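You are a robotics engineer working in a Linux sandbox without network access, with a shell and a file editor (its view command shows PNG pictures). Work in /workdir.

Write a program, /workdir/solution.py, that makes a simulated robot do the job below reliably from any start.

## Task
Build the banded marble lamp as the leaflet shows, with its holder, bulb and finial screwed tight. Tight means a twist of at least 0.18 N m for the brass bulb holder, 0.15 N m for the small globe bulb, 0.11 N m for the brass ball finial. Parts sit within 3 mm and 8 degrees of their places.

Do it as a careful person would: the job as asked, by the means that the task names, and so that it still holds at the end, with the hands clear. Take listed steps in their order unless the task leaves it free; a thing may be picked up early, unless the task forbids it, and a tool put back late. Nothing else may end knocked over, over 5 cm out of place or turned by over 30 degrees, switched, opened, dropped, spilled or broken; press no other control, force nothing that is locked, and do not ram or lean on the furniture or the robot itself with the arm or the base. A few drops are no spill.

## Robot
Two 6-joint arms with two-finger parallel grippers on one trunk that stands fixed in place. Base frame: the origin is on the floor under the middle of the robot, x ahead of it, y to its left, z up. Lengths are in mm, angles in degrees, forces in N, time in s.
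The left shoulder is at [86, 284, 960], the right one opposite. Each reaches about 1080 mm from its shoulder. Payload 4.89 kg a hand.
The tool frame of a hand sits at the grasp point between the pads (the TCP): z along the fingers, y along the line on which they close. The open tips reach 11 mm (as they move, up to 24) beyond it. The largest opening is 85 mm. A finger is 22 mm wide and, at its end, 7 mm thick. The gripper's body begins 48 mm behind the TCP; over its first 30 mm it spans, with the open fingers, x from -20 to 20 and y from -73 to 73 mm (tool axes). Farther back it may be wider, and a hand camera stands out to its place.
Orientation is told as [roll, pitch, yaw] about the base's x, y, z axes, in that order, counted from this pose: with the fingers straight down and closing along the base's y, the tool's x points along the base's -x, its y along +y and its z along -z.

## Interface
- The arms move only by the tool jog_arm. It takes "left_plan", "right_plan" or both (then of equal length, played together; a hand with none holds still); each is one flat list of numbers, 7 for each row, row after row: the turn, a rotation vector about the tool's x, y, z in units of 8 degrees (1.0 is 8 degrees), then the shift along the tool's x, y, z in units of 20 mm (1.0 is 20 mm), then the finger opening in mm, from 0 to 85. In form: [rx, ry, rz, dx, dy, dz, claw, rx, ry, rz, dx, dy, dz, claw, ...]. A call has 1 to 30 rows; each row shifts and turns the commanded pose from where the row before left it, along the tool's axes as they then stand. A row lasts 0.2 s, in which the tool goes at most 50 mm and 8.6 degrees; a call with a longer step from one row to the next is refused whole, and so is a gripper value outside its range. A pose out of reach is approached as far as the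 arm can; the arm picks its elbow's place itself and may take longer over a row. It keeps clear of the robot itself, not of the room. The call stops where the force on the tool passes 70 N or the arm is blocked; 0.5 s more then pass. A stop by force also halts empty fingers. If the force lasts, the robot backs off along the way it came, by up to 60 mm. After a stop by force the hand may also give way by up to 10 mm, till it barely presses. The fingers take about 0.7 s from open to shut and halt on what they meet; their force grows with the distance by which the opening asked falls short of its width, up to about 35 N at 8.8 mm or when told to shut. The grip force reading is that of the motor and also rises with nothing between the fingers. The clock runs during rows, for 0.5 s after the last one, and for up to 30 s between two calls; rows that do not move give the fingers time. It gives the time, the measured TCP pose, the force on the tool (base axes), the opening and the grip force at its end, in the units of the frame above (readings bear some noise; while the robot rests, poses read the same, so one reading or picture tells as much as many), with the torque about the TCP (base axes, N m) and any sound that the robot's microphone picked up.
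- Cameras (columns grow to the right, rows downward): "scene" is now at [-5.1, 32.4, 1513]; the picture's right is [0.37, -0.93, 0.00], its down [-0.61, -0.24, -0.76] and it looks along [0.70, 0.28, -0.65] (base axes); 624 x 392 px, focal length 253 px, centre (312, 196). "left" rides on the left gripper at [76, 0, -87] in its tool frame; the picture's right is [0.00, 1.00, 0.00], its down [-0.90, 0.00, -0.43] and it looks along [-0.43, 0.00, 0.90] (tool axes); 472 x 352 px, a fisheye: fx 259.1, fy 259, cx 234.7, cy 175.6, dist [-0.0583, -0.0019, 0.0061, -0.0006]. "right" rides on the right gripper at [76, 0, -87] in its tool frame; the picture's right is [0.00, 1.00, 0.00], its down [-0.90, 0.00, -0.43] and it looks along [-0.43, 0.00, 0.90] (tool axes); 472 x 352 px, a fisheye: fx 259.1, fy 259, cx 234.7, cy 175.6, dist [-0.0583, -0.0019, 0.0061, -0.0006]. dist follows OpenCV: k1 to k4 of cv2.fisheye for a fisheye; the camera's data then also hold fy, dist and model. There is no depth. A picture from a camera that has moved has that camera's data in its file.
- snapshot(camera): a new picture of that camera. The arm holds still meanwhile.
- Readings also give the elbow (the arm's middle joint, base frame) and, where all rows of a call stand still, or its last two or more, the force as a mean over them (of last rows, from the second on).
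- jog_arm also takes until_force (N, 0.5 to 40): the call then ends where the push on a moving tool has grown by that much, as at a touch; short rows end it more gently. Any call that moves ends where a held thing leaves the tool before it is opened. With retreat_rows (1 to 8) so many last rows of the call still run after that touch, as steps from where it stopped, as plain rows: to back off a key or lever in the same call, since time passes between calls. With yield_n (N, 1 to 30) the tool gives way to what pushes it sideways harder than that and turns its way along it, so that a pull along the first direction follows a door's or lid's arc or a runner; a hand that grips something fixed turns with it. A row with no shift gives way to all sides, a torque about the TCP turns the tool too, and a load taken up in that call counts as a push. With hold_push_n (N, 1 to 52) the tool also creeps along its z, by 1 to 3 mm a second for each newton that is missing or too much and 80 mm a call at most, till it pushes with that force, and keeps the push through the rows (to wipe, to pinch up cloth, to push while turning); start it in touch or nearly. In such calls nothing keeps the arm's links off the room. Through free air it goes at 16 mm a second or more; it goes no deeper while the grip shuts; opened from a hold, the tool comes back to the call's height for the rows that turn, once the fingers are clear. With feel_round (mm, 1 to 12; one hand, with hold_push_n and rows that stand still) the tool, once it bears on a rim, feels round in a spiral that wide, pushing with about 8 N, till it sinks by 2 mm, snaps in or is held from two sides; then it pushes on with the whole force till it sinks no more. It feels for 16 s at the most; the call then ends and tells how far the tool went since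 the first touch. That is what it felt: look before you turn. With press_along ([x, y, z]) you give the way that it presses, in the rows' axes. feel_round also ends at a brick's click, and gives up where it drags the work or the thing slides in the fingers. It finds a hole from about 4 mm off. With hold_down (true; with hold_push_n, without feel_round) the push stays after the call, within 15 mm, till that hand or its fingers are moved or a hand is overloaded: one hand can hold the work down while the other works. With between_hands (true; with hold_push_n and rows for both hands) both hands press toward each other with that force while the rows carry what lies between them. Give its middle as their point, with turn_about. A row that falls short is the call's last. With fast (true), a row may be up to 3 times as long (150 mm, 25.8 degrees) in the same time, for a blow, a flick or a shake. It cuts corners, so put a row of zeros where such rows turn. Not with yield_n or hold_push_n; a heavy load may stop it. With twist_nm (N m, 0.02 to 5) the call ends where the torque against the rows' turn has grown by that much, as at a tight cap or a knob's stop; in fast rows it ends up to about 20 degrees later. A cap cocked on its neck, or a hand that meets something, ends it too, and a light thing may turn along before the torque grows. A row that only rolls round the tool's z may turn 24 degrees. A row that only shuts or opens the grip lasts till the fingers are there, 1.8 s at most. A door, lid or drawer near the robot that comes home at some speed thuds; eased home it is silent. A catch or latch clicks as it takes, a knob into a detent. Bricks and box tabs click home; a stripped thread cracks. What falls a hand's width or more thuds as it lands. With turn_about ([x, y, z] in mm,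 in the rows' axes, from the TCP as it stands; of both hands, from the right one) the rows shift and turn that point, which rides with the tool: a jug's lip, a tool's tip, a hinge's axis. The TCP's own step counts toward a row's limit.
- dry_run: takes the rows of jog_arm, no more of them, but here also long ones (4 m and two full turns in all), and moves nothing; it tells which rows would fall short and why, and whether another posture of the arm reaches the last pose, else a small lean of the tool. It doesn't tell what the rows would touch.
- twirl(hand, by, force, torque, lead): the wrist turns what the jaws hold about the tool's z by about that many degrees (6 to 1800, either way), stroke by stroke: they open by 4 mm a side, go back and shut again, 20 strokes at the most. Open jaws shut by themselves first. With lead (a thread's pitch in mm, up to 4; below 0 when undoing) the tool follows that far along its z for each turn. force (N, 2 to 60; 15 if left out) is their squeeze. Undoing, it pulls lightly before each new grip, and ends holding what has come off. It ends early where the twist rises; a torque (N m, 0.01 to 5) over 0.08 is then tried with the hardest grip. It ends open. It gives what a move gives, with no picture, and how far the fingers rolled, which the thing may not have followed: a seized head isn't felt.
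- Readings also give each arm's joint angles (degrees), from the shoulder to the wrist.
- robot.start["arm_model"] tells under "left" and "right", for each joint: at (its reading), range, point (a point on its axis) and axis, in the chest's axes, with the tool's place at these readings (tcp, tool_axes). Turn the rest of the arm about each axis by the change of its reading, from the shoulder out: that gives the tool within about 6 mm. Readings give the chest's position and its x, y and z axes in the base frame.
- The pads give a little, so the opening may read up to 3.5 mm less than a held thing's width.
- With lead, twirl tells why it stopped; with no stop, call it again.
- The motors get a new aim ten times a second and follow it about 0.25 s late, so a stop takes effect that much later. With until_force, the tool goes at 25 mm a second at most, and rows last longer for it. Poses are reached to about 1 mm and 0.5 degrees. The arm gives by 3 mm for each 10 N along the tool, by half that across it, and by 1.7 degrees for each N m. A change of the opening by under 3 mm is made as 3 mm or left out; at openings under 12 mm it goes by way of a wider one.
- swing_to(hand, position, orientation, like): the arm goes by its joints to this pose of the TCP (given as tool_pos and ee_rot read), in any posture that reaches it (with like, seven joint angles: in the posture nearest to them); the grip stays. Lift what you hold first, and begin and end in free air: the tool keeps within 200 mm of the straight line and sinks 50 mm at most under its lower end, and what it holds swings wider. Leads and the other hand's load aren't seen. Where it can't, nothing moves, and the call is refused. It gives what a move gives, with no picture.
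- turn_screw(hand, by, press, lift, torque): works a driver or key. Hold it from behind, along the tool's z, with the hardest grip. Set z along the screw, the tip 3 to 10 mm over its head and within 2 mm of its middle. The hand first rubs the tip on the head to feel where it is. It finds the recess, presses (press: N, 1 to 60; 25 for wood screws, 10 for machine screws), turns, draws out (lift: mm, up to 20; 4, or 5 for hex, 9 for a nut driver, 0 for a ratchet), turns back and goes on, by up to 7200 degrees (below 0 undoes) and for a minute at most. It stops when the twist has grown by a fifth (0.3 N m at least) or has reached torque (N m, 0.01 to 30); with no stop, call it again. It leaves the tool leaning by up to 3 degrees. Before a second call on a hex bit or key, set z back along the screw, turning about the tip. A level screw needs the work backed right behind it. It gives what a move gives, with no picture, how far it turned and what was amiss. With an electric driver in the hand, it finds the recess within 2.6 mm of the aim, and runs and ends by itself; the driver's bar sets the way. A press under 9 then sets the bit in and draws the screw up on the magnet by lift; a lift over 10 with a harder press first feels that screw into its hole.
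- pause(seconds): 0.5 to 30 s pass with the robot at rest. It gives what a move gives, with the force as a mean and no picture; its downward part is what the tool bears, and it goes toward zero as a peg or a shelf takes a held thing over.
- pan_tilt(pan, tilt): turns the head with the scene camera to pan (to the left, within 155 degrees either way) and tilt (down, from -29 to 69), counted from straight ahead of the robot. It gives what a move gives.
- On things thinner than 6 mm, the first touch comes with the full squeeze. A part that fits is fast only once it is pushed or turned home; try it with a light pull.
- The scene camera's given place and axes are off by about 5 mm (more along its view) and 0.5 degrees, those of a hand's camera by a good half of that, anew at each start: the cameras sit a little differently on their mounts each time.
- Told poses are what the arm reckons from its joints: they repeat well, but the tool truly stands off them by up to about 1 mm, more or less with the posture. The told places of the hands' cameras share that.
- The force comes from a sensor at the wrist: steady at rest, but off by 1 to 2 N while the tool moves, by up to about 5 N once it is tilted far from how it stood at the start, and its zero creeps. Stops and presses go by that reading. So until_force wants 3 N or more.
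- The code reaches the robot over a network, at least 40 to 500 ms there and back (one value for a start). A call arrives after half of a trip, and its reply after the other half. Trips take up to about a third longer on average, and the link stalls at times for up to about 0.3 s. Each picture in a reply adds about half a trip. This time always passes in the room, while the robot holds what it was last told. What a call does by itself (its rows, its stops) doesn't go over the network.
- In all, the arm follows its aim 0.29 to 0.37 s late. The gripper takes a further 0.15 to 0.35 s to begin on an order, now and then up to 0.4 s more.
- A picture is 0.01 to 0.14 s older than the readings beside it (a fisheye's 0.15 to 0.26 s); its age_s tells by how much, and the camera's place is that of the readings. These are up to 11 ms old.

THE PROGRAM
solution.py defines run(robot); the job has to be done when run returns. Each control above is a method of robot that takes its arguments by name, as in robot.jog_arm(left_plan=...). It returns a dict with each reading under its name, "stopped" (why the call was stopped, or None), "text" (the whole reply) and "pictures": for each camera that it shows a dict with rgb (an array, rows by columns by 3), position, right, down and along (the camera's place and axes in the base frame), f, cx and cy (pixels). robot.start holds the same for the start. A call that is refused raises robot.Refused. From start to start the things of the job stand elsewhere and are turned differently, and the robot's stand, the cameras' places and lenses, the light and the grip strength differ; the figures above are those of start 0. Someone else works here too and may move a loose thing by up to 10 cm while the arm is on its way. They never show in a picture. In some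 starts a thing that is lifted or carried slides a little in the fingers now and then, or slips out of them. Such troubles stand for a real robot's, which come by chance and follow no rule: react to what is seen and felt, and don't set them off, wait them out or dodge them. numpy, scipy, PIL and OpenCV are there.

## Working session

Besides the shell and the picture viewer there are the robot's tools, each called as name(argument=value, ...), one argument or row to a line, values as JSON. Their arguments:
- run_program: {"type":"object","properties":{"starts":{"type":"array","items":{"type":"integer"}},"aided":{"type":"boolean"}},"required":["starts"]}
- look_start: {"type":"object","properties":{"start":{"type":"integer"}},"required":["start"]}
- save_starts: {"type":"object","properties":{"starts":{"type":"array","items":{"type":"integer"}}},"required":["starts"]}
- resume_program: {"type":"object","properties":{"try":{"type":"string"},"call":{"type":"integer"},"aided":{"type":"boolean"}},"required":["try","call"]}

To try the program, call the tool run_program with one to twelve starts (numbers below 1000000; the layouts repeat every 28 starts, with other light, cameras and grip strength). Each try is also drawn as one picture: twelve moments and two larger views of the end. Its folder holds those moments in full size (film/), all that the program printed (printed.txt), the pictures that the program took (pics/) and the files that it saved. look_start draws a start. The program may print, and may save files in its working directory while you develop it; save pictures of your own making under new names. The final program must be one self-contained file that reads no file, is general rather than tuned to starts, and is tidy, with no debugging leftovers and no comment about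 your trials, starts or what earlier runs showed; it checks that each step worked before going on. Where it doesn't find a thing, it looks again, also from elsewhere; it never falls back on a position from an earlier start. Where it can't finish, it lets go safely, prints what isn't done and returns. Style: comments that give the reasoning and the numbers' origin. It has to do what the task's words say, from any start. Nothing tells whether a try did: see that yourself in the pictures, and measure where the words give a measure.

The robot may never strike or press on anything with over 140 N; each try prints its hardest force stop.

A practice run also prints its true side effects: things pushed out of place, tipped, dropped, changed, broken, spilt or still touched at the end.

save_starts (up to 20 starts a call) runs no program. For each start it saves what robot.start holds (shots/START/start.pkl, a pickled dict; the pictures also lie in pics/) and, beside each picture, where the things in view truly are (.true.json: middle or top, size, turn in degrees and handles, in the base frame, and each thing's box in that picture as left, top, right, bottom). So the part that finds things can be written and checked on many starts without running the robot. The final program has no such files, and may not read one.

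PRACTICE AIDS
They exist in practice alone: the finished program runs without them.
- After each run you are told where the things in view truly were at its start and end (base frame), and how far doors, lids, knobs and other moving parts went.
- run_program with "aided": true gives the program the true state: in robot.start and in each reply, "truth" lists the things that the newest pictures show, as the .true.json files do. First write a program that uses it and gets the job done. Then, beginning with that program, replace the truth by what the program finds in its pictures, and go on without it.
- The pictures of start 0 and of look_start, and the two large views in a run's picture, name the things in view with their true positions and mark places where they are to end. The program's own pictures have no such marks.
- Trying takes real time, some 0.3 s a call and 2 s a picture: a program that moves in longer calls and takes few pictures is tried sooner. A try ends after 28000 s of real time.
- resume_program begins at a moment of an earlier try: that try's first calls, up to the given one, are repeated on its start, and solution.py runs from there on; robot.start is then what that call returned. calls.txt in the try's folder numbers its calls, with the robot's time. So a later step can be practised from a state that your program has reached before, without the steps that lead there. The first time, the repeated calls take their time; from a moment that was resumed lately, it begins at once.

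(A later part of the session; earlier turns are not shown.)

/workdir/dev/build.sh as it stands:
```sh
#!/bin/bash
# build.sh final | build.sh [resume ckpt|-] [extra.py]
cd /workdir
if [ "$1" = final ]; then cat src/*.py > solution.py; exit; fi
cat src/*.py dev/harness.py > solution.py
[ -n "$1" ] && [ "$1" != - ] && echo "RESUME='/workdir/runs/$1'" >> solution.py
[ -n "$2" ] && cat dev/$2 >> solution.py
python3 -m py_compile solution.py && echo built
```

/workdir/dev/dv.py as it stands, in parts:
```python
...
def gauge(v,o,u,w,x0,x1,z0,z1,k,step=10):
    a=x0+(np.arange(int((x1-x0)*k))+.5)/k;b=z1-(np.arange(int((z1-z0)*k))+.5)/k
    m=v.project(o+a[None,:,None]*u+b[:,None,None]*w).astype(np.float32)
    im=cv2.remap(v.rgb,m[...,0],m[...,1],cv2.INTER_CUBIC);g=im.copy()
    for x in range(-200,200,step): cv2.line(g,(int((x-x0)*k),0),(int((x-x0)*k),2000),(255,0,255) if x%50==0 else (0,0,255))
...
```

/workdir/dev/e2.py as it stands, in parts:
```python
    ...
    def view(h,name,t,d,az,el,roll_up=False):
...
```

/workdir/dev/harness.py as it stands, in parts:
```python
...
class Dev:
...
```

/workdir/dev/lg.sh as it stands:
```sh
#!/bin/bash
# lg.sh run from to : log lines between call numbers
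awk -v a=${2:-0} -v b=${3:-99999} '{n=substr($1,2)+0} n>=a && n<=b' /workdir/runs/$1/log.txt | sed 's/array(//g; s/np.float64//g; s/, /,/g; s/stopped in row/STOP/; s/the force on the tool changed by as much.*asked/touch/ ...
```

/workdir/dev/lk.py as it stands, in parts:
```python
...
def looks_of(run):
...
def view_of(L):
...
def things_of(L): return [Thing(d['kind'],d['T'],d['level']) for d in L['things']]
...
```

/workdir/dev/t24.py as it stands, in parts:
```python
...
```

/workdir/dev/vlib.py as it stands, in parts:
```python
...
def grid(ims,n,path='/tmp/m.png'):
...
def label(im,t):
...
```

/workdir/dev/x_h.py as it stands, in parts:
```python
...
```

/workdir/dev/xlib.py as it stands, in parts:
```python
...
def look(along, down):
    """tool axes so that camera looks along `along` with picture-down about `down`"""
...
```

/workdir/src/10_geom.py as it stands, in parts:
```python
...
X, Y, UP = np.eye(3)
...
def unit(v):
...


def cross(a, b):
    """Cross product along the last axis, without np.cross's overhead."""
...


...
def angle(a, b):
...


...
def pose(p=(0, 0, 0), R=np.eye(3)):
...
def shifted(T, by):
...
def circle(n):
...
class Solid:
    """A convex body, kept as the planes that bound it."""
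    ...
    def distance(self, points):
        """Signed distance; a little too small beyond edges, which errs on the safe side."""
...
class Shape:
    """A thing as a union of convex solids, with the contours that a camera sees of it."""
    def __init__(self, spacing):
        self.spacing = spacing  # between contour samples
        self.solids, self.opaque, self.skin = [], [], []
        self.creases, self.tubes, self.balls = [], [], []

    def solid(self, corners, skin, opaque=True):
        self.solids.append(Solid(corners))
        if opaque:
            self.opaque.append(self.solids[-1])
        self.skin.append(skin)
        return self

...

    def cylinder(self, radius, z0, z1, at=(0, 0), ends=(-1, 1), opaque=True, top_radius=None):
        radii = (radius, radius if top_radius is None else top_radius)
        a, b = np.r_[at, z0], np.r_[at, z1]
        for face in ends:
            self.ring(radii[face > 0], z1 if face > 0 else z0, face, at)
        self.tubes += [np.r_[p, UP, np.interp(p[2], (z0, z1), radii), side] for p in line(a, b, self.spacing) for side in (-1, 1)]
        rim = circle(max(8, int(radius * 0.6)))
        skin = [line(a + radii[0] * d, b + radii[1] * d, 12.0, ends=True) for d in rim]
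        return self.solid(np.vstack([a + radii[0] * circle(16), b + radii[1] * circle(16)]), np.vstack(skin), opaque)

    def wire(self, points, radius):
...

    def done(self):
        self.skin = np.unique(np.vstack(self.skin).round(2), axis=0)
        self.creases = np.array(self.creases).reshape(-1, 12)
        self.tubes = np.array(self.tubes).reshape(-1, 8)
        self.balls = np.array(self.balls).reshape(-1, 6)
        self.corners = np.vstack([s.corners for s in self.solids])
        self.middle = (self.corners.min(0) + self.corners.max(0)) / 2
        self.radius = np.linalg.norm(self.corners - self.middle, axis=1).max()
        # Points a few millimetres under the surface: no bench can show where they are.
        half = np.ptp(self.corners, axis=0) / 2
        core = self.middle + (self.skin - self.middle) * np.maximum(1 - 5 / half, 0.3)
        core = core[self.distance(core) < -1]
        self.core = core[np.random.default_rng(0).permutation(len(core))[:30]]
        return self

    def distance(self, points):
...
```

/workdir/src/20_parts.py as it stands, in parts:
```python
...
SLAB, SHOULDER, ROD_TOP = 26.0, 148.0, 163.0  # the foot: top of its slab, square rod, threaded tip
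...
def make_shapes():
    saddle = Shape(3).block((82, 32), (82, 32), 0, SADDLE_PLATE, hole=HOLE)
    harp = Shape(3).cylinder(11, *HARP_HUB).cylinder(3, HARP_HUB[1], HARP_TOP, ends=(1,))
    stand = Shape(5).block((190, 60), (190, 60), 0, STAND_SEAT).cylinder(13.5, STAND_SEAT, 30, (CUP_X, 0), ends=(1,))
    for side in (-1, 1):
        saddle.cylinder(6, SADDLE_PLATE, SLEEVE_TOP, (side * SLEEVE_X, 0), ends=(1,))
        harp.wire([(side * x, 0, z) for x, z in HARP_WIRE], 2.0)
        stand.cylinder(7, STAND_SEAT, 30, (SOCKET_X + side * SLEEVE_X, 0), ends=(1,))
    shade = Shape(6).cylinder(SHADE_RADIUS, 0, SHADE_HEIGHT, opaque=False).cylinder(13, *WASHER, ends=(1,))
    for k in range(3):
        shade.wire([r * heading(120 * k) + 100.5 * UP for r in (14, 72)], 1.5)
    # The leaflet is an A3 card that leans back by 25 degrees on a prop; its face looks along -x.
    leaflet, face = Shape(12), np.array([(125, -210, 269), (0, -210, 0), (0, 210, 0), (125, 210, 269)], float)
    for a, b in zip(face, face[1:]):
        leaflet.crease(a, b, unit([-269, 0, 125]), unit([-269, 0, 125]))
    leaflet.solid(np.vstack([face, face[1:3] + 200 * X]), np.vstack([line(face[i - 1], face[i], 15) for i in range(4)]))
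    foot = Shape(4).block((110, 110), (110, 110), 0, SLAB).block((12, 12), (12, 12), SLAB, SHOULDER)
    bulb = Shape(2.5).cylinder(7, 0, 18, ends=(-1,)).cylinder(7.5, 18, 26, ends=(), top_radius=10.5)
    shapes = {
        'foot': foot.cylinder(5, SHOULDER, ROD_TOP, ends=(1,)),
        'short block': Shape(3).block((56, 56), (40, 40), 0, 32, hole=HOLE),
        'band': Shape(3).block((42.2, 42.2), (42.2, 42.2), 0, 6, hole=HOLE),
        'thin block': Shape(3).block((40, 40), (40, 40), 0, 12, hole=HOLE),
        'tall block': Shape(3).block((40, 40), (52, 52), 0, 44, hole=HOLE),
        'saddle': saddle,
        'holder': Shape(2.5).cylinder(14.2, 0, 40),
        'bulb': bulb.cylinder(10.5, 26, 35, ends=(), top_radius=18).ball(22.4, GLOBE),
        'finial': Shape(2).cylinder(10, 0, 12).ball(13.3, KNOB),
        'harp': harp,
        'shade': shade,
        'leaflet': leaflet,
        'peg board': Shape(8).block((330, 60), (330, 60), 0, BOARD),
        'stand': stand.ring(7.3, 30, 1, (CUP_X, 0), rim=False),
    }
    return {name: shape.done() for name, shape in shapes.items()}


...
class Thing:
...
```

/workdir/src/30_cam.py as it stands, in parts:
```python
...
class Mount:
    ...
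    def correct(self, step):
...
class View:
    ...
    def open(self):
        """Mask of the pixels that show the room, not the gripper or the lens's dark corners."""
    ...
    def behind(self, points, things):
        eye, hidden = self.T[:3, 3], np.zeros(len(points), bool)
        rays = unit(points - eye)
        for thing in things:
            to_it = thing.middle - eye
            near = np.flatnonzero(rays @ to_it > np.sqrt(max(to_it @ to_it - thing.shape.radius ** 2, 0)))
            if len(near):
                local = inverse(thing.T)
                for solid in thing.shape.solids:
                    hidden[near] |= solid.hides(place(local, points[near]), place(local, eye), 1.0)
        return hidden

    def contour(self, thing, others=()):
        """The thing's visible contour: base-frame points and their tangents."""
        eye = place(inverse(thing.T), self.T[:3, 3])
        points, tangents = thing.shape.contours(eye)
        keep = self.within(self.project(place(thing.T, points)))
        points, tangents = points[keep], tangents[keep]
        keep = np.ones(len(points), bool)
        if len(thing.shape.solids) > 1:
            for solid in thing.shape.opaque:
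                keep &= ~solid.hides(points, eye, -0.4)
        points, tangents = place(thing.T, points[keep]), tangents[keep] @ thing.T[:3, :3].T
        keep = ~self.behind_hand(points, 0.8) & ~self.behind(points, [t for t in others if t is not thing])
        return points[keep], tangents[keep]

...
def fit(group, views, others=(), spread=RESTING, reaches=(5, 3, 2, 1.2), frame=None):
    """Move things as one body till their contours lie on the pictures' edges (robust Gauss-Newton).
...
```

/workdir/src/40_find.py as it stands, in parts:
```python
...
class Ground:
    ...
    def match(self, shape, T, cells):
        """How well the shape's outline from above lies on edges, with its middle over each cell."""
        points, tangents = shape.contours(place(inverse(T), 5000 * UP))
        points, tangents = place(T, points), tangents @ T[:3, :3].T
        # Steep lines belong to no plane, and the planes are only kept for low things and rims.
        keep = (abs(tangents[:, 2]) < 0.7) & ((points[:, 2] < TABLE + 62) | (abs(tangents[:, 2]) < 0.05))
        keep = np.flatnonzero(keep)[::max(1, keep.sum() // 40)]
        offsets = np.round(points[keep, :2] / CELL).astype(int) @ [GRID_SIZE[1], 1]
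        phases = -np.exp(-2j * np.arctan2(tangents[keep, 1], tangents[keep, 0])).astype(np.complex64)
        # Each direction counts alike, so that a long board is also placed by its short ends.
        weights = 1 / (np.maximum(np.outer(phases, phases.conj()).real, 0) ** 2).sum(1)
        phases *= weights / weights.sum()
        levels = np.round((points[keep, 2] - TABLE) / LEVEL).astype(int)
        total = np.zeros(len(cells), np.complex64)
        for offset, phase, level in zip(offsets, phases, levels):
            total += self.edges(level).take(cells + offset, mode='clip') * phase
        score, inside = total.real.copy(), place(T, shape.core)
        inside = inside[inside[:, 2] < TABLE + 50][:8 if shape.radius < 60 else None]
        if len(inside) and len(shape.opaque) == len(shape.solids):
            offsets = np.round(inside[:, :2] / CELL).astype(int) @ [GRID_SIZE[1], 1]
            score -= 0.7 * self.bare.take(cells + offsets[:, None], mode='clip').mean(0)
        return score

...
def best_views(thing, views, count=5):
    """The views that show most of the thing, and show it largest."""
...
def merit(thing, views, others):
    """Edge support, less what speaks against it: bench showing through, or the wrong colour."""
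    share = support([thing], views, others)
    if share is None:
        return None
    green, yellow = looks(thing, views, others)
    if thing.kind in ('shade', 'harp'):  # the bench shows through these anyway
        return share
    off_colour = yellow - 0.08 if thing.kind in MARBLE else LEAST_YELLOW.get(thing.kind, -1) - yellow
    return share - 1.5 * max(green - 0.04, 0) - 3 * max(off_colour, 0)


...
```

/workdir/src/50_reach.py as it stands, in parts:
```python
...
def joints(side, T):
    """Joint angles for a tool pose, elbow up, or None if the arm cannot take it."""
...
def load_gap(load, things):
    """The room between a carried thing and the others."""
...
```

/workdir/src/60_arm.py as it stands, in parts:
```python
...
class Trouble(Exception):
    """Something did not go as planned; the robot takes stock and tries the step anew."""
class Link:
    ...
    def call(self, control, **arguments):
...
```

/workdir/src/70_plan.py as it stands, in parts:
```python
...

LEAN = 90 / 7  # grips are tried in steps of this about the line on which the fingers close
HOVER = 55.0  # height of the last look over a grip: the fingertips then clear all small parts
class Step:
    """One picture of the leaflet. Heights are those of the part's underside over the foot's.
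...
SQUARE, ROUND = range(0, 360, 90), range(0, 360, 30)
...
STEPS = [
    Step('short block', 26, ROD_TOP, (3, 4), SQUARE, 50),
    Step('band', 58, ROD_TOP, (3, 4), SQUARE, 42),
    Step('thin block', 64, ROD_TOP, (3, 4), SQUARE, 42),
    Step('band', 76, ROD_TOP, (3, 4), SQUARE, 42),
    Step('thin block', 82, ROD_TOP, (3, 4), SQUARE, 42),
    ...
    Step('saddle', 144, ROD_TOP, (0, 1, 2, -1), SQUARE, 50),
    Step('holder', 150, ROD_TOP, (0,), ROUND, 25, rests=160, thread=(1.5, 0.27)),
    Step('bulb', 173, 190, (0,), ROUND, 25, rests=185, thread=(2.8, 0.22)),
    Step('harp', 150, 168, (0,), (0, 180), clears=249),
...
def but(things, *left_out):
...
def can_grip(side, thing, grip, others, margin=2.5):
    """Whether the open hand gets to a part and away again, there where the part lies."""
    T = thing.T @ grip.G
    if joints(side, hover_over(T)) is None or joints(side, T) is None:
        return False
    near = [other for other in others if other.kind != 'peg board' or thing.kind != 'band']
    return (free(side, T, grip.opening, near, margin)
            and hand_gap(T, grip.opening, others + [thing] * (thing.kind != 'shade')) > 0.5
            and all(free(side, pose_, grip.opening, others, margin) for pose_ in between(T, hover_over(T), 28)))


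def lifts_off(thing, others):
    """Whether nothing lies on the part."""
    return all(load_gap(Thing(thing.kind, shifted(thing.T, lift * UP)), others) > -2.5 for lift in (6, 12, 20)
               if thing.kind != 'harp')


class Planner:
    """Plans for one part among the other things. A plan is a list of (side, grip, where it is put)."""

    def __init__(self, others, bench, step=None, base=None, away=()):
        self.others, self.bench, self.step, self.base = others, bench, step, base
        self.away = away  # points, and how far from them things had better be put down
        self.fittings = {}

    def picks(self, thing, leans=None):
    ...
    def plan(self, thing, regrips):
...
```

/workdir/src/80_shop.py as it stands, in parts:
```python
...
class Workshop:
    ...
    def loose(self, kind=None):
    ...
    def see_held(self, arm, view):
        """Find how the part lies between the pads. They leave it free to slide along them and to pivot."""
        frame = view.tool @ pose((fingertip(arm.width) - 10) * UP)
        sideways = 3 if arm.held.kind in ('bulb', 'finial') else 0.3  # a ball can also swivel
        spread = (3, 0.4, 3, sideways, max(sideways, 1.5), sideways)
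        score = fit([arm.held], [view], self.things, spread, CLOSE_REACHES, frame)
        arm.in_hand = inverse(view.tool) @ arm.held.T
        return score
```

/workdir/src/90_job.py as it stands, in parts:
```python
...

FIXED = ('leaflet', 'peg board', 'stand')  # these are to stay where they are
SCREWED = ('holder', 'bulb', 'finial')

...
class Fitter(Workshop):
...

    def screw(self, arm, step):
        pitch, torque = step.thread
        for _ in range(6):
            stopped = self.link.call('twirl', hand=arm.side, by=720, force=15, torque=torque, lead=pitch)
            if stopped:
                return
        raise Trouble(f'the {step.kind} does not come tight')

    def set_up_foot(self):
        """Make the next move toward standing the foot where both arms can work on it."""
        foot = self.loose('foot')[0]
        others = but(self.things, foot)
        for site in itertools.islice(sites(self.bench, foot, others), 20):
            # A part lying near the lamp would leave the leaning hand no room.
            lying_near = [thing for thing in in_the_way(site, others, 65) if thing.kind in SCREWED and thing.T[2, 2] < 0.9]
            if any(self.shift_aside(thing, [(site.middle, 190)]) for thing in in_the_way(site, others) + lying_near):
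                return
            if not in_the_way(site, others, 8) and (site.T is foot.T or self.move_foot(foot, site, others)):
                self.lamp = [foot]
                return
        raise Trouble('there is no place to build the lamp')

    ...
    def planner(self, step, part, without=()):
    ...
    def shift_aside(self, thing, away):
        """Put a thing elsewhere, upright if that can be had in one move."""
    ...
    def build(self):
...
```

```bash
cd /workdir; python3 - <<'E'
p='src/70_plan.py';s=open(p).read()
a=s.index("def lifts_off");b=s.index("class Planner")
s=s[:a]+'''def lifts_off(thing, others):
    """Whether nothing lies on the part."""
    others = [other for other in others if other.kind not in FIXED]
    return all(load_gap(Thing(thing.kind, shifted(thing.T, lift * UP)), others) > -2.5 for lift in (6, 12, 20))


'''+s[b:]
s=s.replace("LEAN = 90 / 7","FIXED = ('leaflet', 'peg board', 'stand')  # these are to stay where they are\nLEAN = 90 / 7")
open(p,'w').write(s)
p='src/90_job.py';s=open(p).read()
s=s.replace("FIXED = ('leaflet', 'peg board', 'stand')  # these are to stay where they are\n","");open(p,'w').write(s)
E
cat > dev/ck.py <<'E'
"""load(run,n) -> Fitter with state, no robot"""
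from dv import *
class FakeRobot:
    Refused=Exception
    def __init__(s):
        s.start={}
        for h in SIDES:
            s.start.update({h+'_tool_pos':PARK[h][:3,3],h+'_ee_rot':[0,0,0],h+'_grip_width':85,h+'_joint angles':np.insert(joints(h,PARK[h]),2,0)})
def load(run,n):
    S=pickle.load(open(f'/workdir/runs/{run}/ck{n}.pkl','rb'));j=Fitter(FakeRobot());j.things=[]
    for d in S['things']:
        t=Thing(d['kind'],d['T'],d['level']);t.inspected=d['inspected'];j.things.append(t)
    j.lamp=[j.things[i] for i in S['lamp']];j.bench=np.unpackbits(S['bench']).reshape(GRID_SIZE)
    for h,(e,o,i,H) in S['arms'].items():
        a=j.arms[h];a.mount.correct(e-a.mount.error);a.opening=o;a.held=None if i is None else j.things[i];a.in_hand=H
    return j
E
cd dev; cat > t25.py <<'E'
from ck import *
j=load('013_start0',251)
for step in STEPS[9:]:
    part=j.loose(step.kind)[0]
    for r in range(3):
        t0=time.time();plan=lifts_off(part,but(j.things,part)) and j.planner(step,part).plan(part,r)
        print(step.kind,r,plan and [(s,g.lean,T[:3,3]) for s,g,T in plan],time.time()-t0)
        if plan: break
    part.T=plan[-1][2];j.lamp.append(part)
E
python3 t25.py
```

```text
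bulb 0 [('left', 0, array([708.48,  60.43, 912.99]))] 0.41591763496398926
harp 0 [('left', 0, array([708.48,  60.43, 889.99]))] 0.045647621154785156
shade 0 [('right', 0, array([708.48,  60.43, 905.99]))] 0.07108354568481445
finial 0 None 0.005576610565185547
finial 1 None 0.07576727867126465
finial 2 [('left', 10, array([ 802.53, -169.15,  749.73])), ('right', 5, array([ 820., -160.,  740.])), ('right', 0, array([ 708.47,   60.41, 1007.99]))] 0.44123387336730957
```

```bash
cd /workdir; dev/build.sh 011_start0/ck226.pkl x_h.py
```

```text
built
```

resume_program(
  try="012_start0",
  call=250,
  aided=true,
)

```text
start 0: the program ran to its end; ended at 972 s after 33 calls; force stops 0; side effects: none; picture: runs/014_start0/film.png
truly, at the start (base frame, mm): marble lamp foot middle [953.0, 3.0, 821.0], turned -90.0 degrees; short marble block middle [904.0, 267.0, 756.0], turned -154.0 degrees; brass band middle [657.0, 520.0, 761.0], turned -91.0 degrees; thin marble block middle [823.0, 638.0, 746.0], turned -10.0 degrees; brass band middle [656.0, 445.0, 761.0], turned -91.0 degrees; thin marble block middle [742.0, 193.0, 746.0], turned 26.0 degrees; brass band middle [655.0, 370.0, 761.0], turned -91.0 degrees; tall marble block middle [912.0, 435.0, 762.0], turned 153.0 degrees; harp saddle middle [770.0, 358.0, 752.0], turned 90.0 degrees; brass lamp harp middle [680.0, -182.0, 817.0], turned -85.0 degrees; small lampshade middle [853.0, -196.0, 794.0], turned 110.0 degrees; brass bulb holder middle [671.0, 26.0, 755.0], turned 39.0 degrees; small globe bulb middle [799.0, -14.0, 759.0], turned -83.0 degrees; brass ball finial middle [839.0, 190.0, 752.0], turned 123.0 degrees; oak parts stand middle [675.0, -137.0, 755.0], turned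 -85.0 degrees; oak peg board middle [655.0, 395.0, 751.0], turned -91.0 degrees
truly, at the end (base frame, mm): marble lamp foot middle [709.0, 60.0, 821.0], turned -89.0 degrees; short marble block middle [709.0, 60.0, 782.0], turned -179.0 degrees; brass band middle [709.0, 60.0, 837.0], turned 92.0 degrees; thin marble block middle [709.0, 60.0, 810.0], turned -179.0 degrees; brass band middle [708.0, 59.0, 801.0], turned 1.0 degrees; thin marble block middle [709.0, 60.0, 828.0], turned -179.0 degrees; brass band middle [708.0, 60.0, 819.0], turned 91.0 degrees; tall marble block middle [709.0, 60.0, 862.0], turned 91.0 degrees; harp saddle middle [709.0, 60.0, 896.0], turned 2.0 degrees; brass lamp harp middle [680.0, -183.0, 817.0], turned -84.0 degrees; small lampshade middle [853.0, -196.0, 794.0], turned 110.0 degrees; brass bulb holder middle [709.0, 60.0, 910.0], turned 84.0 degrees; small globe bulb middle [709.0, 60.0, 944.0], turned 47.0 degrees; brass ball finial middle [839.0, 190.0, 752.0], turned 123.0 degrees; oak parts stand middle [673.0, -138.0, 755.0], turned -84.0 degrees; oak peg board middle [655.0, 395.0, 751.0], turned -91.0 degrees
^^^^^^^^^^^^^^^^^^^^^^^^^^^^^^
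  File "solution.py", line 1715, in attach
    self.screw(arm, step)
    ~~~~~~~~~~^^^^^^^^^^^
  File "solution.py", line 1933, in screw
    raise SystemExit
SystemExit

lamp 10 971s cpu 2
```

```bash
cd /workdir/dev; ./lg.sh 014_start0 226 360 260 | head -70
```

```text
[251 794s]     jog_a r 5  [711.2,62.8,995.8] [-0.4,2.3,40.8] F [-0.1,-1.3,0.0] T [0.2,-0.06,-0.01] w 44.4  
[251 794s] CKPT 10 bulb cpu 1
[251 794s] PICK bulb left lean 0 w 45 [666.8 -78.3 787.9]
[252 801s]     jog_a r 26  [500.6,-500.7,1100.5] [-0.1,-0.1,0.3] F [-0.6,-0.9,0.2] T [0.15,-0.1,-0.01] w 44.4  
[253 809s]     jog_a l 30  [665.9,-77.9,945.4] [0.1,0.1,-53.9] F [-0.5,0.8,-0.4] T [-0.13,-0.1,0.03] w 59.6  
[254 811s]     jog_a l 6  [666.3,-78.0,868.5] [0.1,0.0,-53.9] F [-0.4,1.2,-0.3] T [-0.17,-0.08,0.03] w 59.6  
[255 811s]     look
[255 811s]   confirm bulb 1 moved [ 0.2 -0.   0. ] [-0.   0.  -2.8] sup 0.81 err [-0.   0.6 -0.1] tilt 0/0 yaw 24.4 
[256 813s]     jog_a l 3  [666.5,-78.1,840.9] [0.1,0.1,-56.6] F [-0.4,0.7,0.2] T [-0.1,-0.06,0.02] w 59.6  
[257 815s]     jog_a l 6 {'until_force': 5.0} [667.1,-79.3,814.1] [0.0,0.1,-56.6] F [-0.6,0.5,-0.2] T [-0.06,-0.09,0.03] w 59.6  
[258 817s]     jog_a l 3  [666.8,-78.4,814.8] [-0.1,0.1,-56.6] F [-0.4,0.8,1.8] T [-0.08,-0.03,0.01] w 44.4  
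[259 819s]     jog_a l 5 {'until_force': 25} [666.7,-78.6,836.3] [-0.1,0.1,-56.6] F [-0.8,1.0,-1.3] T [-0.15,-0.14,0.01] w 44.4  
[260 821s]     jog_a l 4  [666.8,-78.6,869.2] [-0.1,0.1,-56.6] F [-0.6,1.3,-1.1] T [-0.19,-0.1,-0.01] w 44.4  
[260 821s] MATE bulb
[261 825s]     jog_a l 13  [731.5,48.2,1009.2] [0.0,-0.1,-28.9] F [-0.6,0.7,-1.0] T [-0.12,-0.1,0.03] w 44.4  
[262 825s]     look
[262 825s]   held moved [ 1.3 -0.7 -0.1] [-1.3 -2.5  0. ] sup 0.63 0.84 err [ 0.1 -0.1 -0.1] tilt 3/0 yaw 24.1
[262 825s]   confirm foot 10 moved [ 0.2 -0.  -0. ] [-0. -0.  0.] sup 0.7 err [-0.3  0.4  0.5] tilt 0/0 yaw 0.1 err [-0.4  0.4 -0. ] tilt 0/0 yaw 6.1
[263 827s]     jog_a l 3  [708.8,60.0,1010.9] [-0.1,3.0,-28.9] F [-0.2,1.1,-1.3] T [-0.15,-0.03,0.01] w 44.4  
[264 828s]     jog_a l 2  [709.7,60.3,999.4] [-0.1,2.9,-28.9] F [-0.5,1.0,-1.0] T [-0.15,-0.08,0.02] w 44.4  
[265 830s]     jog_a l 2  [708.9,59.8,996.5] [0.0,2.2,-28.9] F [-0.3,0.9,-1.0] T [-0.14,-0.04,0.02] w 44.4  
[266 832s]     jog_a l 4 {'until_force': 5.0} [708.8,60.1,981.4] [0.0,2.0,-28.9] F [1.8,-0.1,-0.1] T [-0.09,-0.19,0.01] w 44.4  
[266 832s]   reached 179.21458634655778
[267 851s]     twirl l 0 {'hand': 'left','by': 270,'force': 15,'torque': 0.22,'lead': 2.8} [709.2,60.5,979.7] [-2.8,-0.1,-119.1] F [-0.2,0.9,-0.5] T [-0.15,-0.04,0.01] w 64.4  {'fingers rolled': 270.0,'strokes': 3}
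[268 851s]     look
[269 880s]     twirl l 0 {'hand': 'left','by': 270,'force': 15,'torque': 0.22,'lead': 2.8} [709.0,60.4,978.7] [-0.5,2.8,-29.0] F [-0.2,0.8,-0.8] T [-0.13,-0.03,0.02] w 64.4  {'fingers rolled': 270.0,'strokes': 3}
[270 880s]     look
[271 901s]     twirl l 0 {'hand': 'left','by': 270,'force': 15,'torque': 0.22,'lead': 2.8} [709.4,60.1,977.3] [-3.0,-0.4,-119.1] F [-0.5,1.2,-1.0] T [-0.17,-0.07,0.02] w 64.4  {'fingers rolled': 270.0,'strokes': 3}
[272 901s]     look
[273 932s]     twirl l 0 {'hand': 'left','by': 270,'force': 15,'torque': 0.22,'lead': 2.8} [709.1,60.3,975.8] [-0.7,2.9,-29.1] F [-0.3,0.7,-1.0] T [-0.09,-0.03,0.02] w 64.4  {'fingers rolled': 270.0,'strokes': 3}
[274 932s]     look
[275 950s]     twirl l 0 {'hand': 'left','by': 270,'force': 15,'torque': 0.22,'lead': 2.8} [709.4,59.7,975.2] [-3.4,-0.2,-109.0] F [-0.2,1.0,-0.8] T [-0.13,-0.03,0.02] w 64.4 the twist at the wrist rose to the torque asked for {'fingers rolled': 99.0,'strokes'
[276 950s]     look
[277 954s]     jog_a l 5  [712.4,58.8,1030.5] [-3.2,-0.2,-109.0] F [-0.5,0.8,-1.0] T [-0.12,-0.08,0.01] w 0.0  
[278 954s]     look
[279 961s]     jog_a l 28  [708.8,62.2,1010.8] [0.3,0.0,60.2] F [-0.4,1.0,-0.2] T [-0.14,-0.07,0.01] w 0.0  
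[280 963s]     jog_a l 3  [708.8,62.1,1010.8] [0.3,0.0,60.2] F [-0.2,0.9,-0.4] T [-0.13,-0.04,0.02] w 85.2  
[281 963s]     look
[282 971s]     jog_a l 29  [708.6,59.3,1010.8] [0.0,0.0,-120.0] F [-0.6,0.5,-0.9] T [-0.09,-0.09,0.02] w 85.2  
[283 971s]     look
[283 971s] Traceback (most recent call last):
```

```bash
cd /workdir/dev; cat > t26.py <<'E'
from lk import *
ims=[];kind=sys.argv[1];zt=float(sys.argv[2]);k=float(sys.argv[3])
def side(v,t,r=zt*.4,z0=-8,z1=zt):
    T=t.T;eye=v.T[:3,3];z=T[:3,2];u=unit(cross(z,eye-T[:3,3]));im=gauge(v,T[:3,3],u,z,-r,r,z0,z1,k,5)
    P,_=v.contour(t);n=cross(u,z);Q=eye+(P-eye)*(((T[:3,3]-eye)@n)/((P-eye)@n))[:,None]-T[:3,3]
    for q in Q: cv2.circle(im,(int((q@u+r)*k),int((z1-q@z)*k)),1,(255,0,0),-1)
    return im
C=[]
for run in sorted(glob.glob('/workdir/runs/0[1-9][0-9]_*')):
    run=run.split('/')[-1]
    for L in looks_of(run):
        v=view_of(L)
        for t in things_of(L):
            d=t.middle-v.T[:3,3]
            if t.kind==kind and np.linalg.norm(d)<215 and best_views(t,[v]):
                C.append((abs(unit(d)@t.T[:3,2])+np.linalg.norm(d)/400,run,L['n'],v,t))
C.sort(key=lambda c:c[0])
for c,run,n,v,t in C[:8]:
    fit([t],[v],[],(5,5,.5,3,3,10),CLOSE_REACHES);ims.append(label(side(v,t),f"{run} {n}"))
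grid(ims,4)
E
python3 t26.py bulb 80 7
```

```text
(no output)
```

View /tmp/m.png

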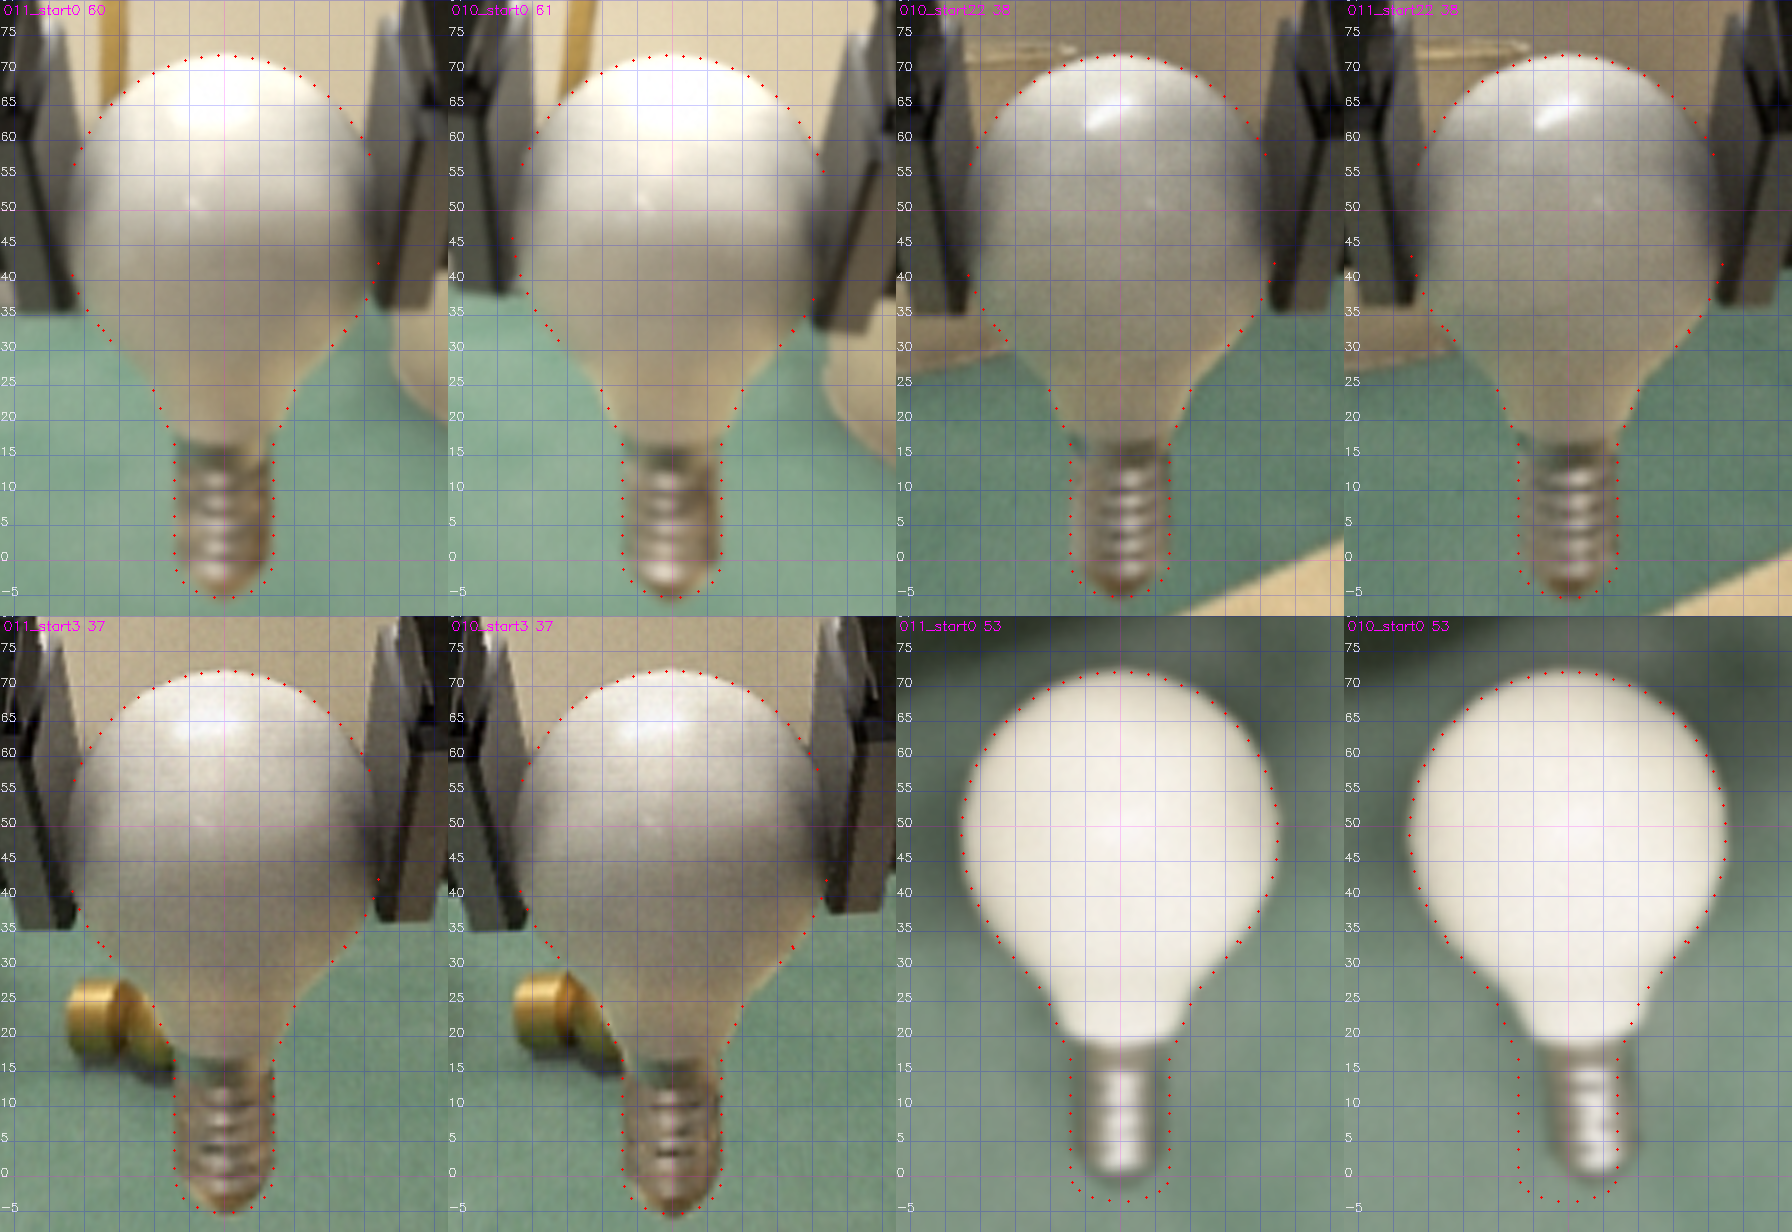

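```bash
cd /workdir; python3 - <<'E'
p='src/10_geom.py';s=open(p).read()
s=s.replace("""        self.solids, self.opaque, self.skin = [], [], []
""","""        self.solids, self.skin = [], []
""")
s=s.replace("""    def solid(self, corners, skin, opaque=True):
        self.solids.append(Solid(corners))
        if opaque:
            self.opaque.append(self.solids[-1])
""","""    def solid(self, corners, skin):
        self.solids.append(Solid(corners))
""")
s=s.replace("ends=(-1, 1), opaque=True, top_radius=None):","ends=(-1, 1), top_radius=None, wall=None):")
s=s.replace("""        return self.solid(np.vstack([a + radii[0] * circle(16), b + radii[1] * circle(16)]), np.vstack(skin), opaque)
""","""        if wall is None:
            return self.solid(np.vstack([a + radii[0] * circle(16), b + radii[1] * circle(16)]), np.vstack(skin))
        for pair in zip(circle(16), np.roll(circle(16), 1, 0)):
            self.solid([end + r * d for end in (a, b) for r in (radius - wall, radius) for d in pair], np.vstack(skin))
        return self
""")
s=s.replace("""        # Points a few millimetres under the surface: no bench can show where they are.
        half = np.ptp(self.corners, axis=0) / 2
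        core = self.middle + (self.skin - self.middle) * np.maximum(1 - 5 / half, 0.3)
        core = core[self.distance(core) < -1]
""","""        # Points a few millimetres under the surface: no bench can show where they are.
        half = np.ptp(self.corners, axis=0) / 2
        core = self.middle + (self.skin - self.middle) * np.maximum(1 - 5 / half, 0.3)
        core = self.skin if airy else core[self.distance(core) < -1]
        self.airy = airy
""")
s=s.replace("    def done(self):\n","    def done(self, airy):\n        \"\"\"airy: it is all wire and wall, so that the bench shows through it.\"\"\"\n")
open(p,'w').write(s)
p='src/20_parts.py';s=open(p).read()
s=s.replace("SHADE_HEIGHT, opaque=False)","SHADE_HEIGHT, wall=1.5)")
s=s.replace("shape.done() for name","shape.done(name in ('harp', 'shade')) for name")
s=s.replace("bulb = Shape(2.5).cylinder(7, 0, 18, ends=(-1,)).cylinder(7.5, 18, 26, ends=(), top_radius=10.5)",
"bulb = Shape(2.5).cylinder(3.5, 0, 3.5, ends=(-1,), top_radius=6.5).cylinder(6.7, 3.5, 18, ends=(-1,))\n    bulb.cylinder(7.5, 18, 26, ends=(), top_radius=10.5)")
open(p,'w').write(s)
p='src/30_cam.py';s=open(p).read()
s=s.replace("for solid in thing.shape.opaque:","for solid in thing.shape.solids:");open(p,'w').write(s)
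p='src/40_find.py';s=open(p).read()
s=s.replace("if len(inside) and len(shape.opaque) == len(shape.solids):","if len(inside) and not shape.airy:")
s=s.replace("""    if thing.kind in ('shade', 'harp'):  # the bench shows through these anyway
        return share
""","")
s=s.replace("""    if share is None:
        return None
    green, yellow""","""    if share is None or thing.shape.airy:
        return share
    green, yellow""")
open(p,'w').write(s)
p='src/70_plan.py';s=open(p).read()
s=s.replace("Step('holder', 150, ROD_TOP, (0,), ROUND, 25, rests=160,","Step('holder', 150, ROD_TOP, (0,), ROUND, 25, rests=157,")
s=s.replace("Step('bulb', 173, 190, (0,), ROUND, 25, rests=185,","Step('bulb', 168, 190, (0,), ROUND, 25, rests=178,")
s=s.replace("others + [thing] * (thing.kind != 'shade'))","others + [thing])")
open(p,'w').write(s)
p='src/80_shop.py';s=open(p).read()
a=s.index("        sideways = 3 if");b=s.index("        score = fit([arm.held]")
s=s[:a]+"""        spread = (3, 0.4, 3, 0.3, 1.5, 0.3)
        if arm.held.kind in ('bulb', 'finial'):
            # A ball can also swivel, but that shows only from the side: from above it hides its stem.
            swivel = 3 if angle(view.T[:3, 2], -arm.held.T[:3, 2]) > 45 else 0.15
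            spread = spread[:3] + (swivel,) * 3
        elif arm.held.kind in ('harp', 'shade'):  # held by a small round hub, or by a thin wall
            spread = spread[:3] + (1.5,) * 3
"""+s[b:]
open(p,'w').write(s)
p='src/90_job.py';s=open(p).read()
a=s.index("    def screw(");b=s.index("    def set_up_foot")
s=s[:a]+'''    def screw(self, arm, step):
        pitch, torque = step.thread
        arm.held = None
        for _ in range(2):
            stopped = self.link.call('twirl', hand=arm.side, by=1800, force=15, torque=torque, lead=pitch)
            arm.opening = arm.width
            if stopped:
                return
        raise Trouble(f'the {step.kind} does not come tight')

'''+s[b:]
open(p,'w').write(s)
E
cat > dev/x_h.py <<'E'
def MAIN(j):
    Dev.n=283;h=j.loose('bulb')[0];h.T=j.lamp[0].T@pose(168*UP);j.lamp.append(h);a=j.arms['left'];a.opening=85
    def rec(s): raise SystemExit
    Fitter.recover=rec
    j.shift_aside(j.loose('finial')[0],[(j.lamp[0].middle,190)])
    old=Fitter.release
    def rel(s,arm,grip): arm.look();old(s,arm,grip)
    Fitter.release=rel
    j.build()
E
cd dev; python3 t25.py; python3 t24.py bulb; cd ..;  dev/build.sh 014_start0/ck251.pkl x_h.py
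```

```text
bulb 0 [('left', 0, array([708.48,  60.43, 907.99]))] 0.482374906539917
harp 0 [('left', 0, array([708.48,  60.43, 889.99]))] 0.04494786262512207
shade 0 [('right', 0, array([708.48,  60.43, 905.99]))] 0.06880855560302734
finial 0 None 0.005339145660400391
finial 1 None 0.07149195671081543
finial 2 [('left', 10, array([ 802.53, -169.15,  749.73])), ('right', 5, array([ 820., -160.,  740.])), ('right', 0, array([ 708.47,   60.41, 1007.99]))] 0.42713022232055664
built
```

resume_program(
  try="014_start0",
  call=283,
  aided=true,
)

```text
start 0: the program ran to its end; ended at 1298 s after 78 calls; force stops 0; side effects: none; picture: runs/015_start0/film.png
truly, at the start (base frame, mm): marble lamp foot middle [953.0, 3.0, 821.0], turned -90.0 degrees; short marble block middle [904.0, 267.0, 756.0], turned -154.0 degrees; brass band middle [657.0, 520.0, 761.0], turned -91.0 degrees; thin marble block middle [823.0, 638.0, 746.0], turned -10.0 degrees; brass band middle [656.0, 445.0, 761.0], turned -91.0 degrees; thin marble block middle [742.0, 193.0, 746.0], turned 26.0 degrees; brass band middle [655.0, 370.0, 761.0], turned -91.0 degrees; tall marble block middle [912.0, 435.0, 762.0], turned 153.0 degrees; harp saddle middle [770.0, 358.0, 752.0], turned 90.0 degrees; brass lamp harp middle [680.0, -182.0, 817.0], turned -85.0 degrees; small lampshade middle [853.0, -196.0, 794.0], turned 110.0 degrees; brass bulb holder middle [671.0, 26.0, 755.0], turned 39.0 degrees; small globe bulb middle [799.0, -14.0, 759.0], turned -83.0 degrees; brass ball finial middle [839.0, 190.0, 752.0], turned 123.0 degrees; oak parts stand middle [675.0, -137.0, 755.0], turned -85.0 degrees; oak peg board middle [655.0, 395.0, 751.0], turned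 -91.0 degrees
truly, at the end (base frame, mm): marble lamp foot middle [709.0, 60.0, 821.0], turned -89.0 degrees; short marble block middle [709.0, 60.0, 782.0], turned -179.0 degrees; brass band middle [709.0, 60.0, 837.0], turned 92.0 degrees; thin marble block middle [708.0, 60.0, 810.0], turned -179.0 degrees; brass band middle [708.0, 59.0, 801.0], turned 1.0 degrees; thin marble block middle [709.0, 60.0, 828.0], turned -179.0 degrees; brass band middle [708.0, 60.0, 819.0], turned 91.0 degrees; tall marble block middle [709.0, 60.0, 862.0], turned 91.0 degrees; harp saddle middle [709.0, 60.0, 896.0], turned 1.0 degrees; brass lamp harp middle [709.0, 59.0, 955.0], turned 1.0 degrees; small lampshade middle [708.0, 59.0, 960.0], turned -121.0 degrees; small globe bulb middle [709.0, 60.0, 944.0], turned 47.0 degrees; brass ball finial middle [709.0, 57.0, 1029.0], turned 67.0 degrees; oak parts stand middle [673.0, -138.0, 755.0], turned -84.0 degrees
the finial does not come tight; looking again
^^
  File "solution.py", line 1848, in build
    self.recover()
    ~~~~~~~~~~~~^^
  File "solution.py", line 1934, in rec
    def rec(s): raise SystemExit
                ^^^^^^^^^^^^^^^^
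SystemExit

lamp 13 1298s cpu 6
```

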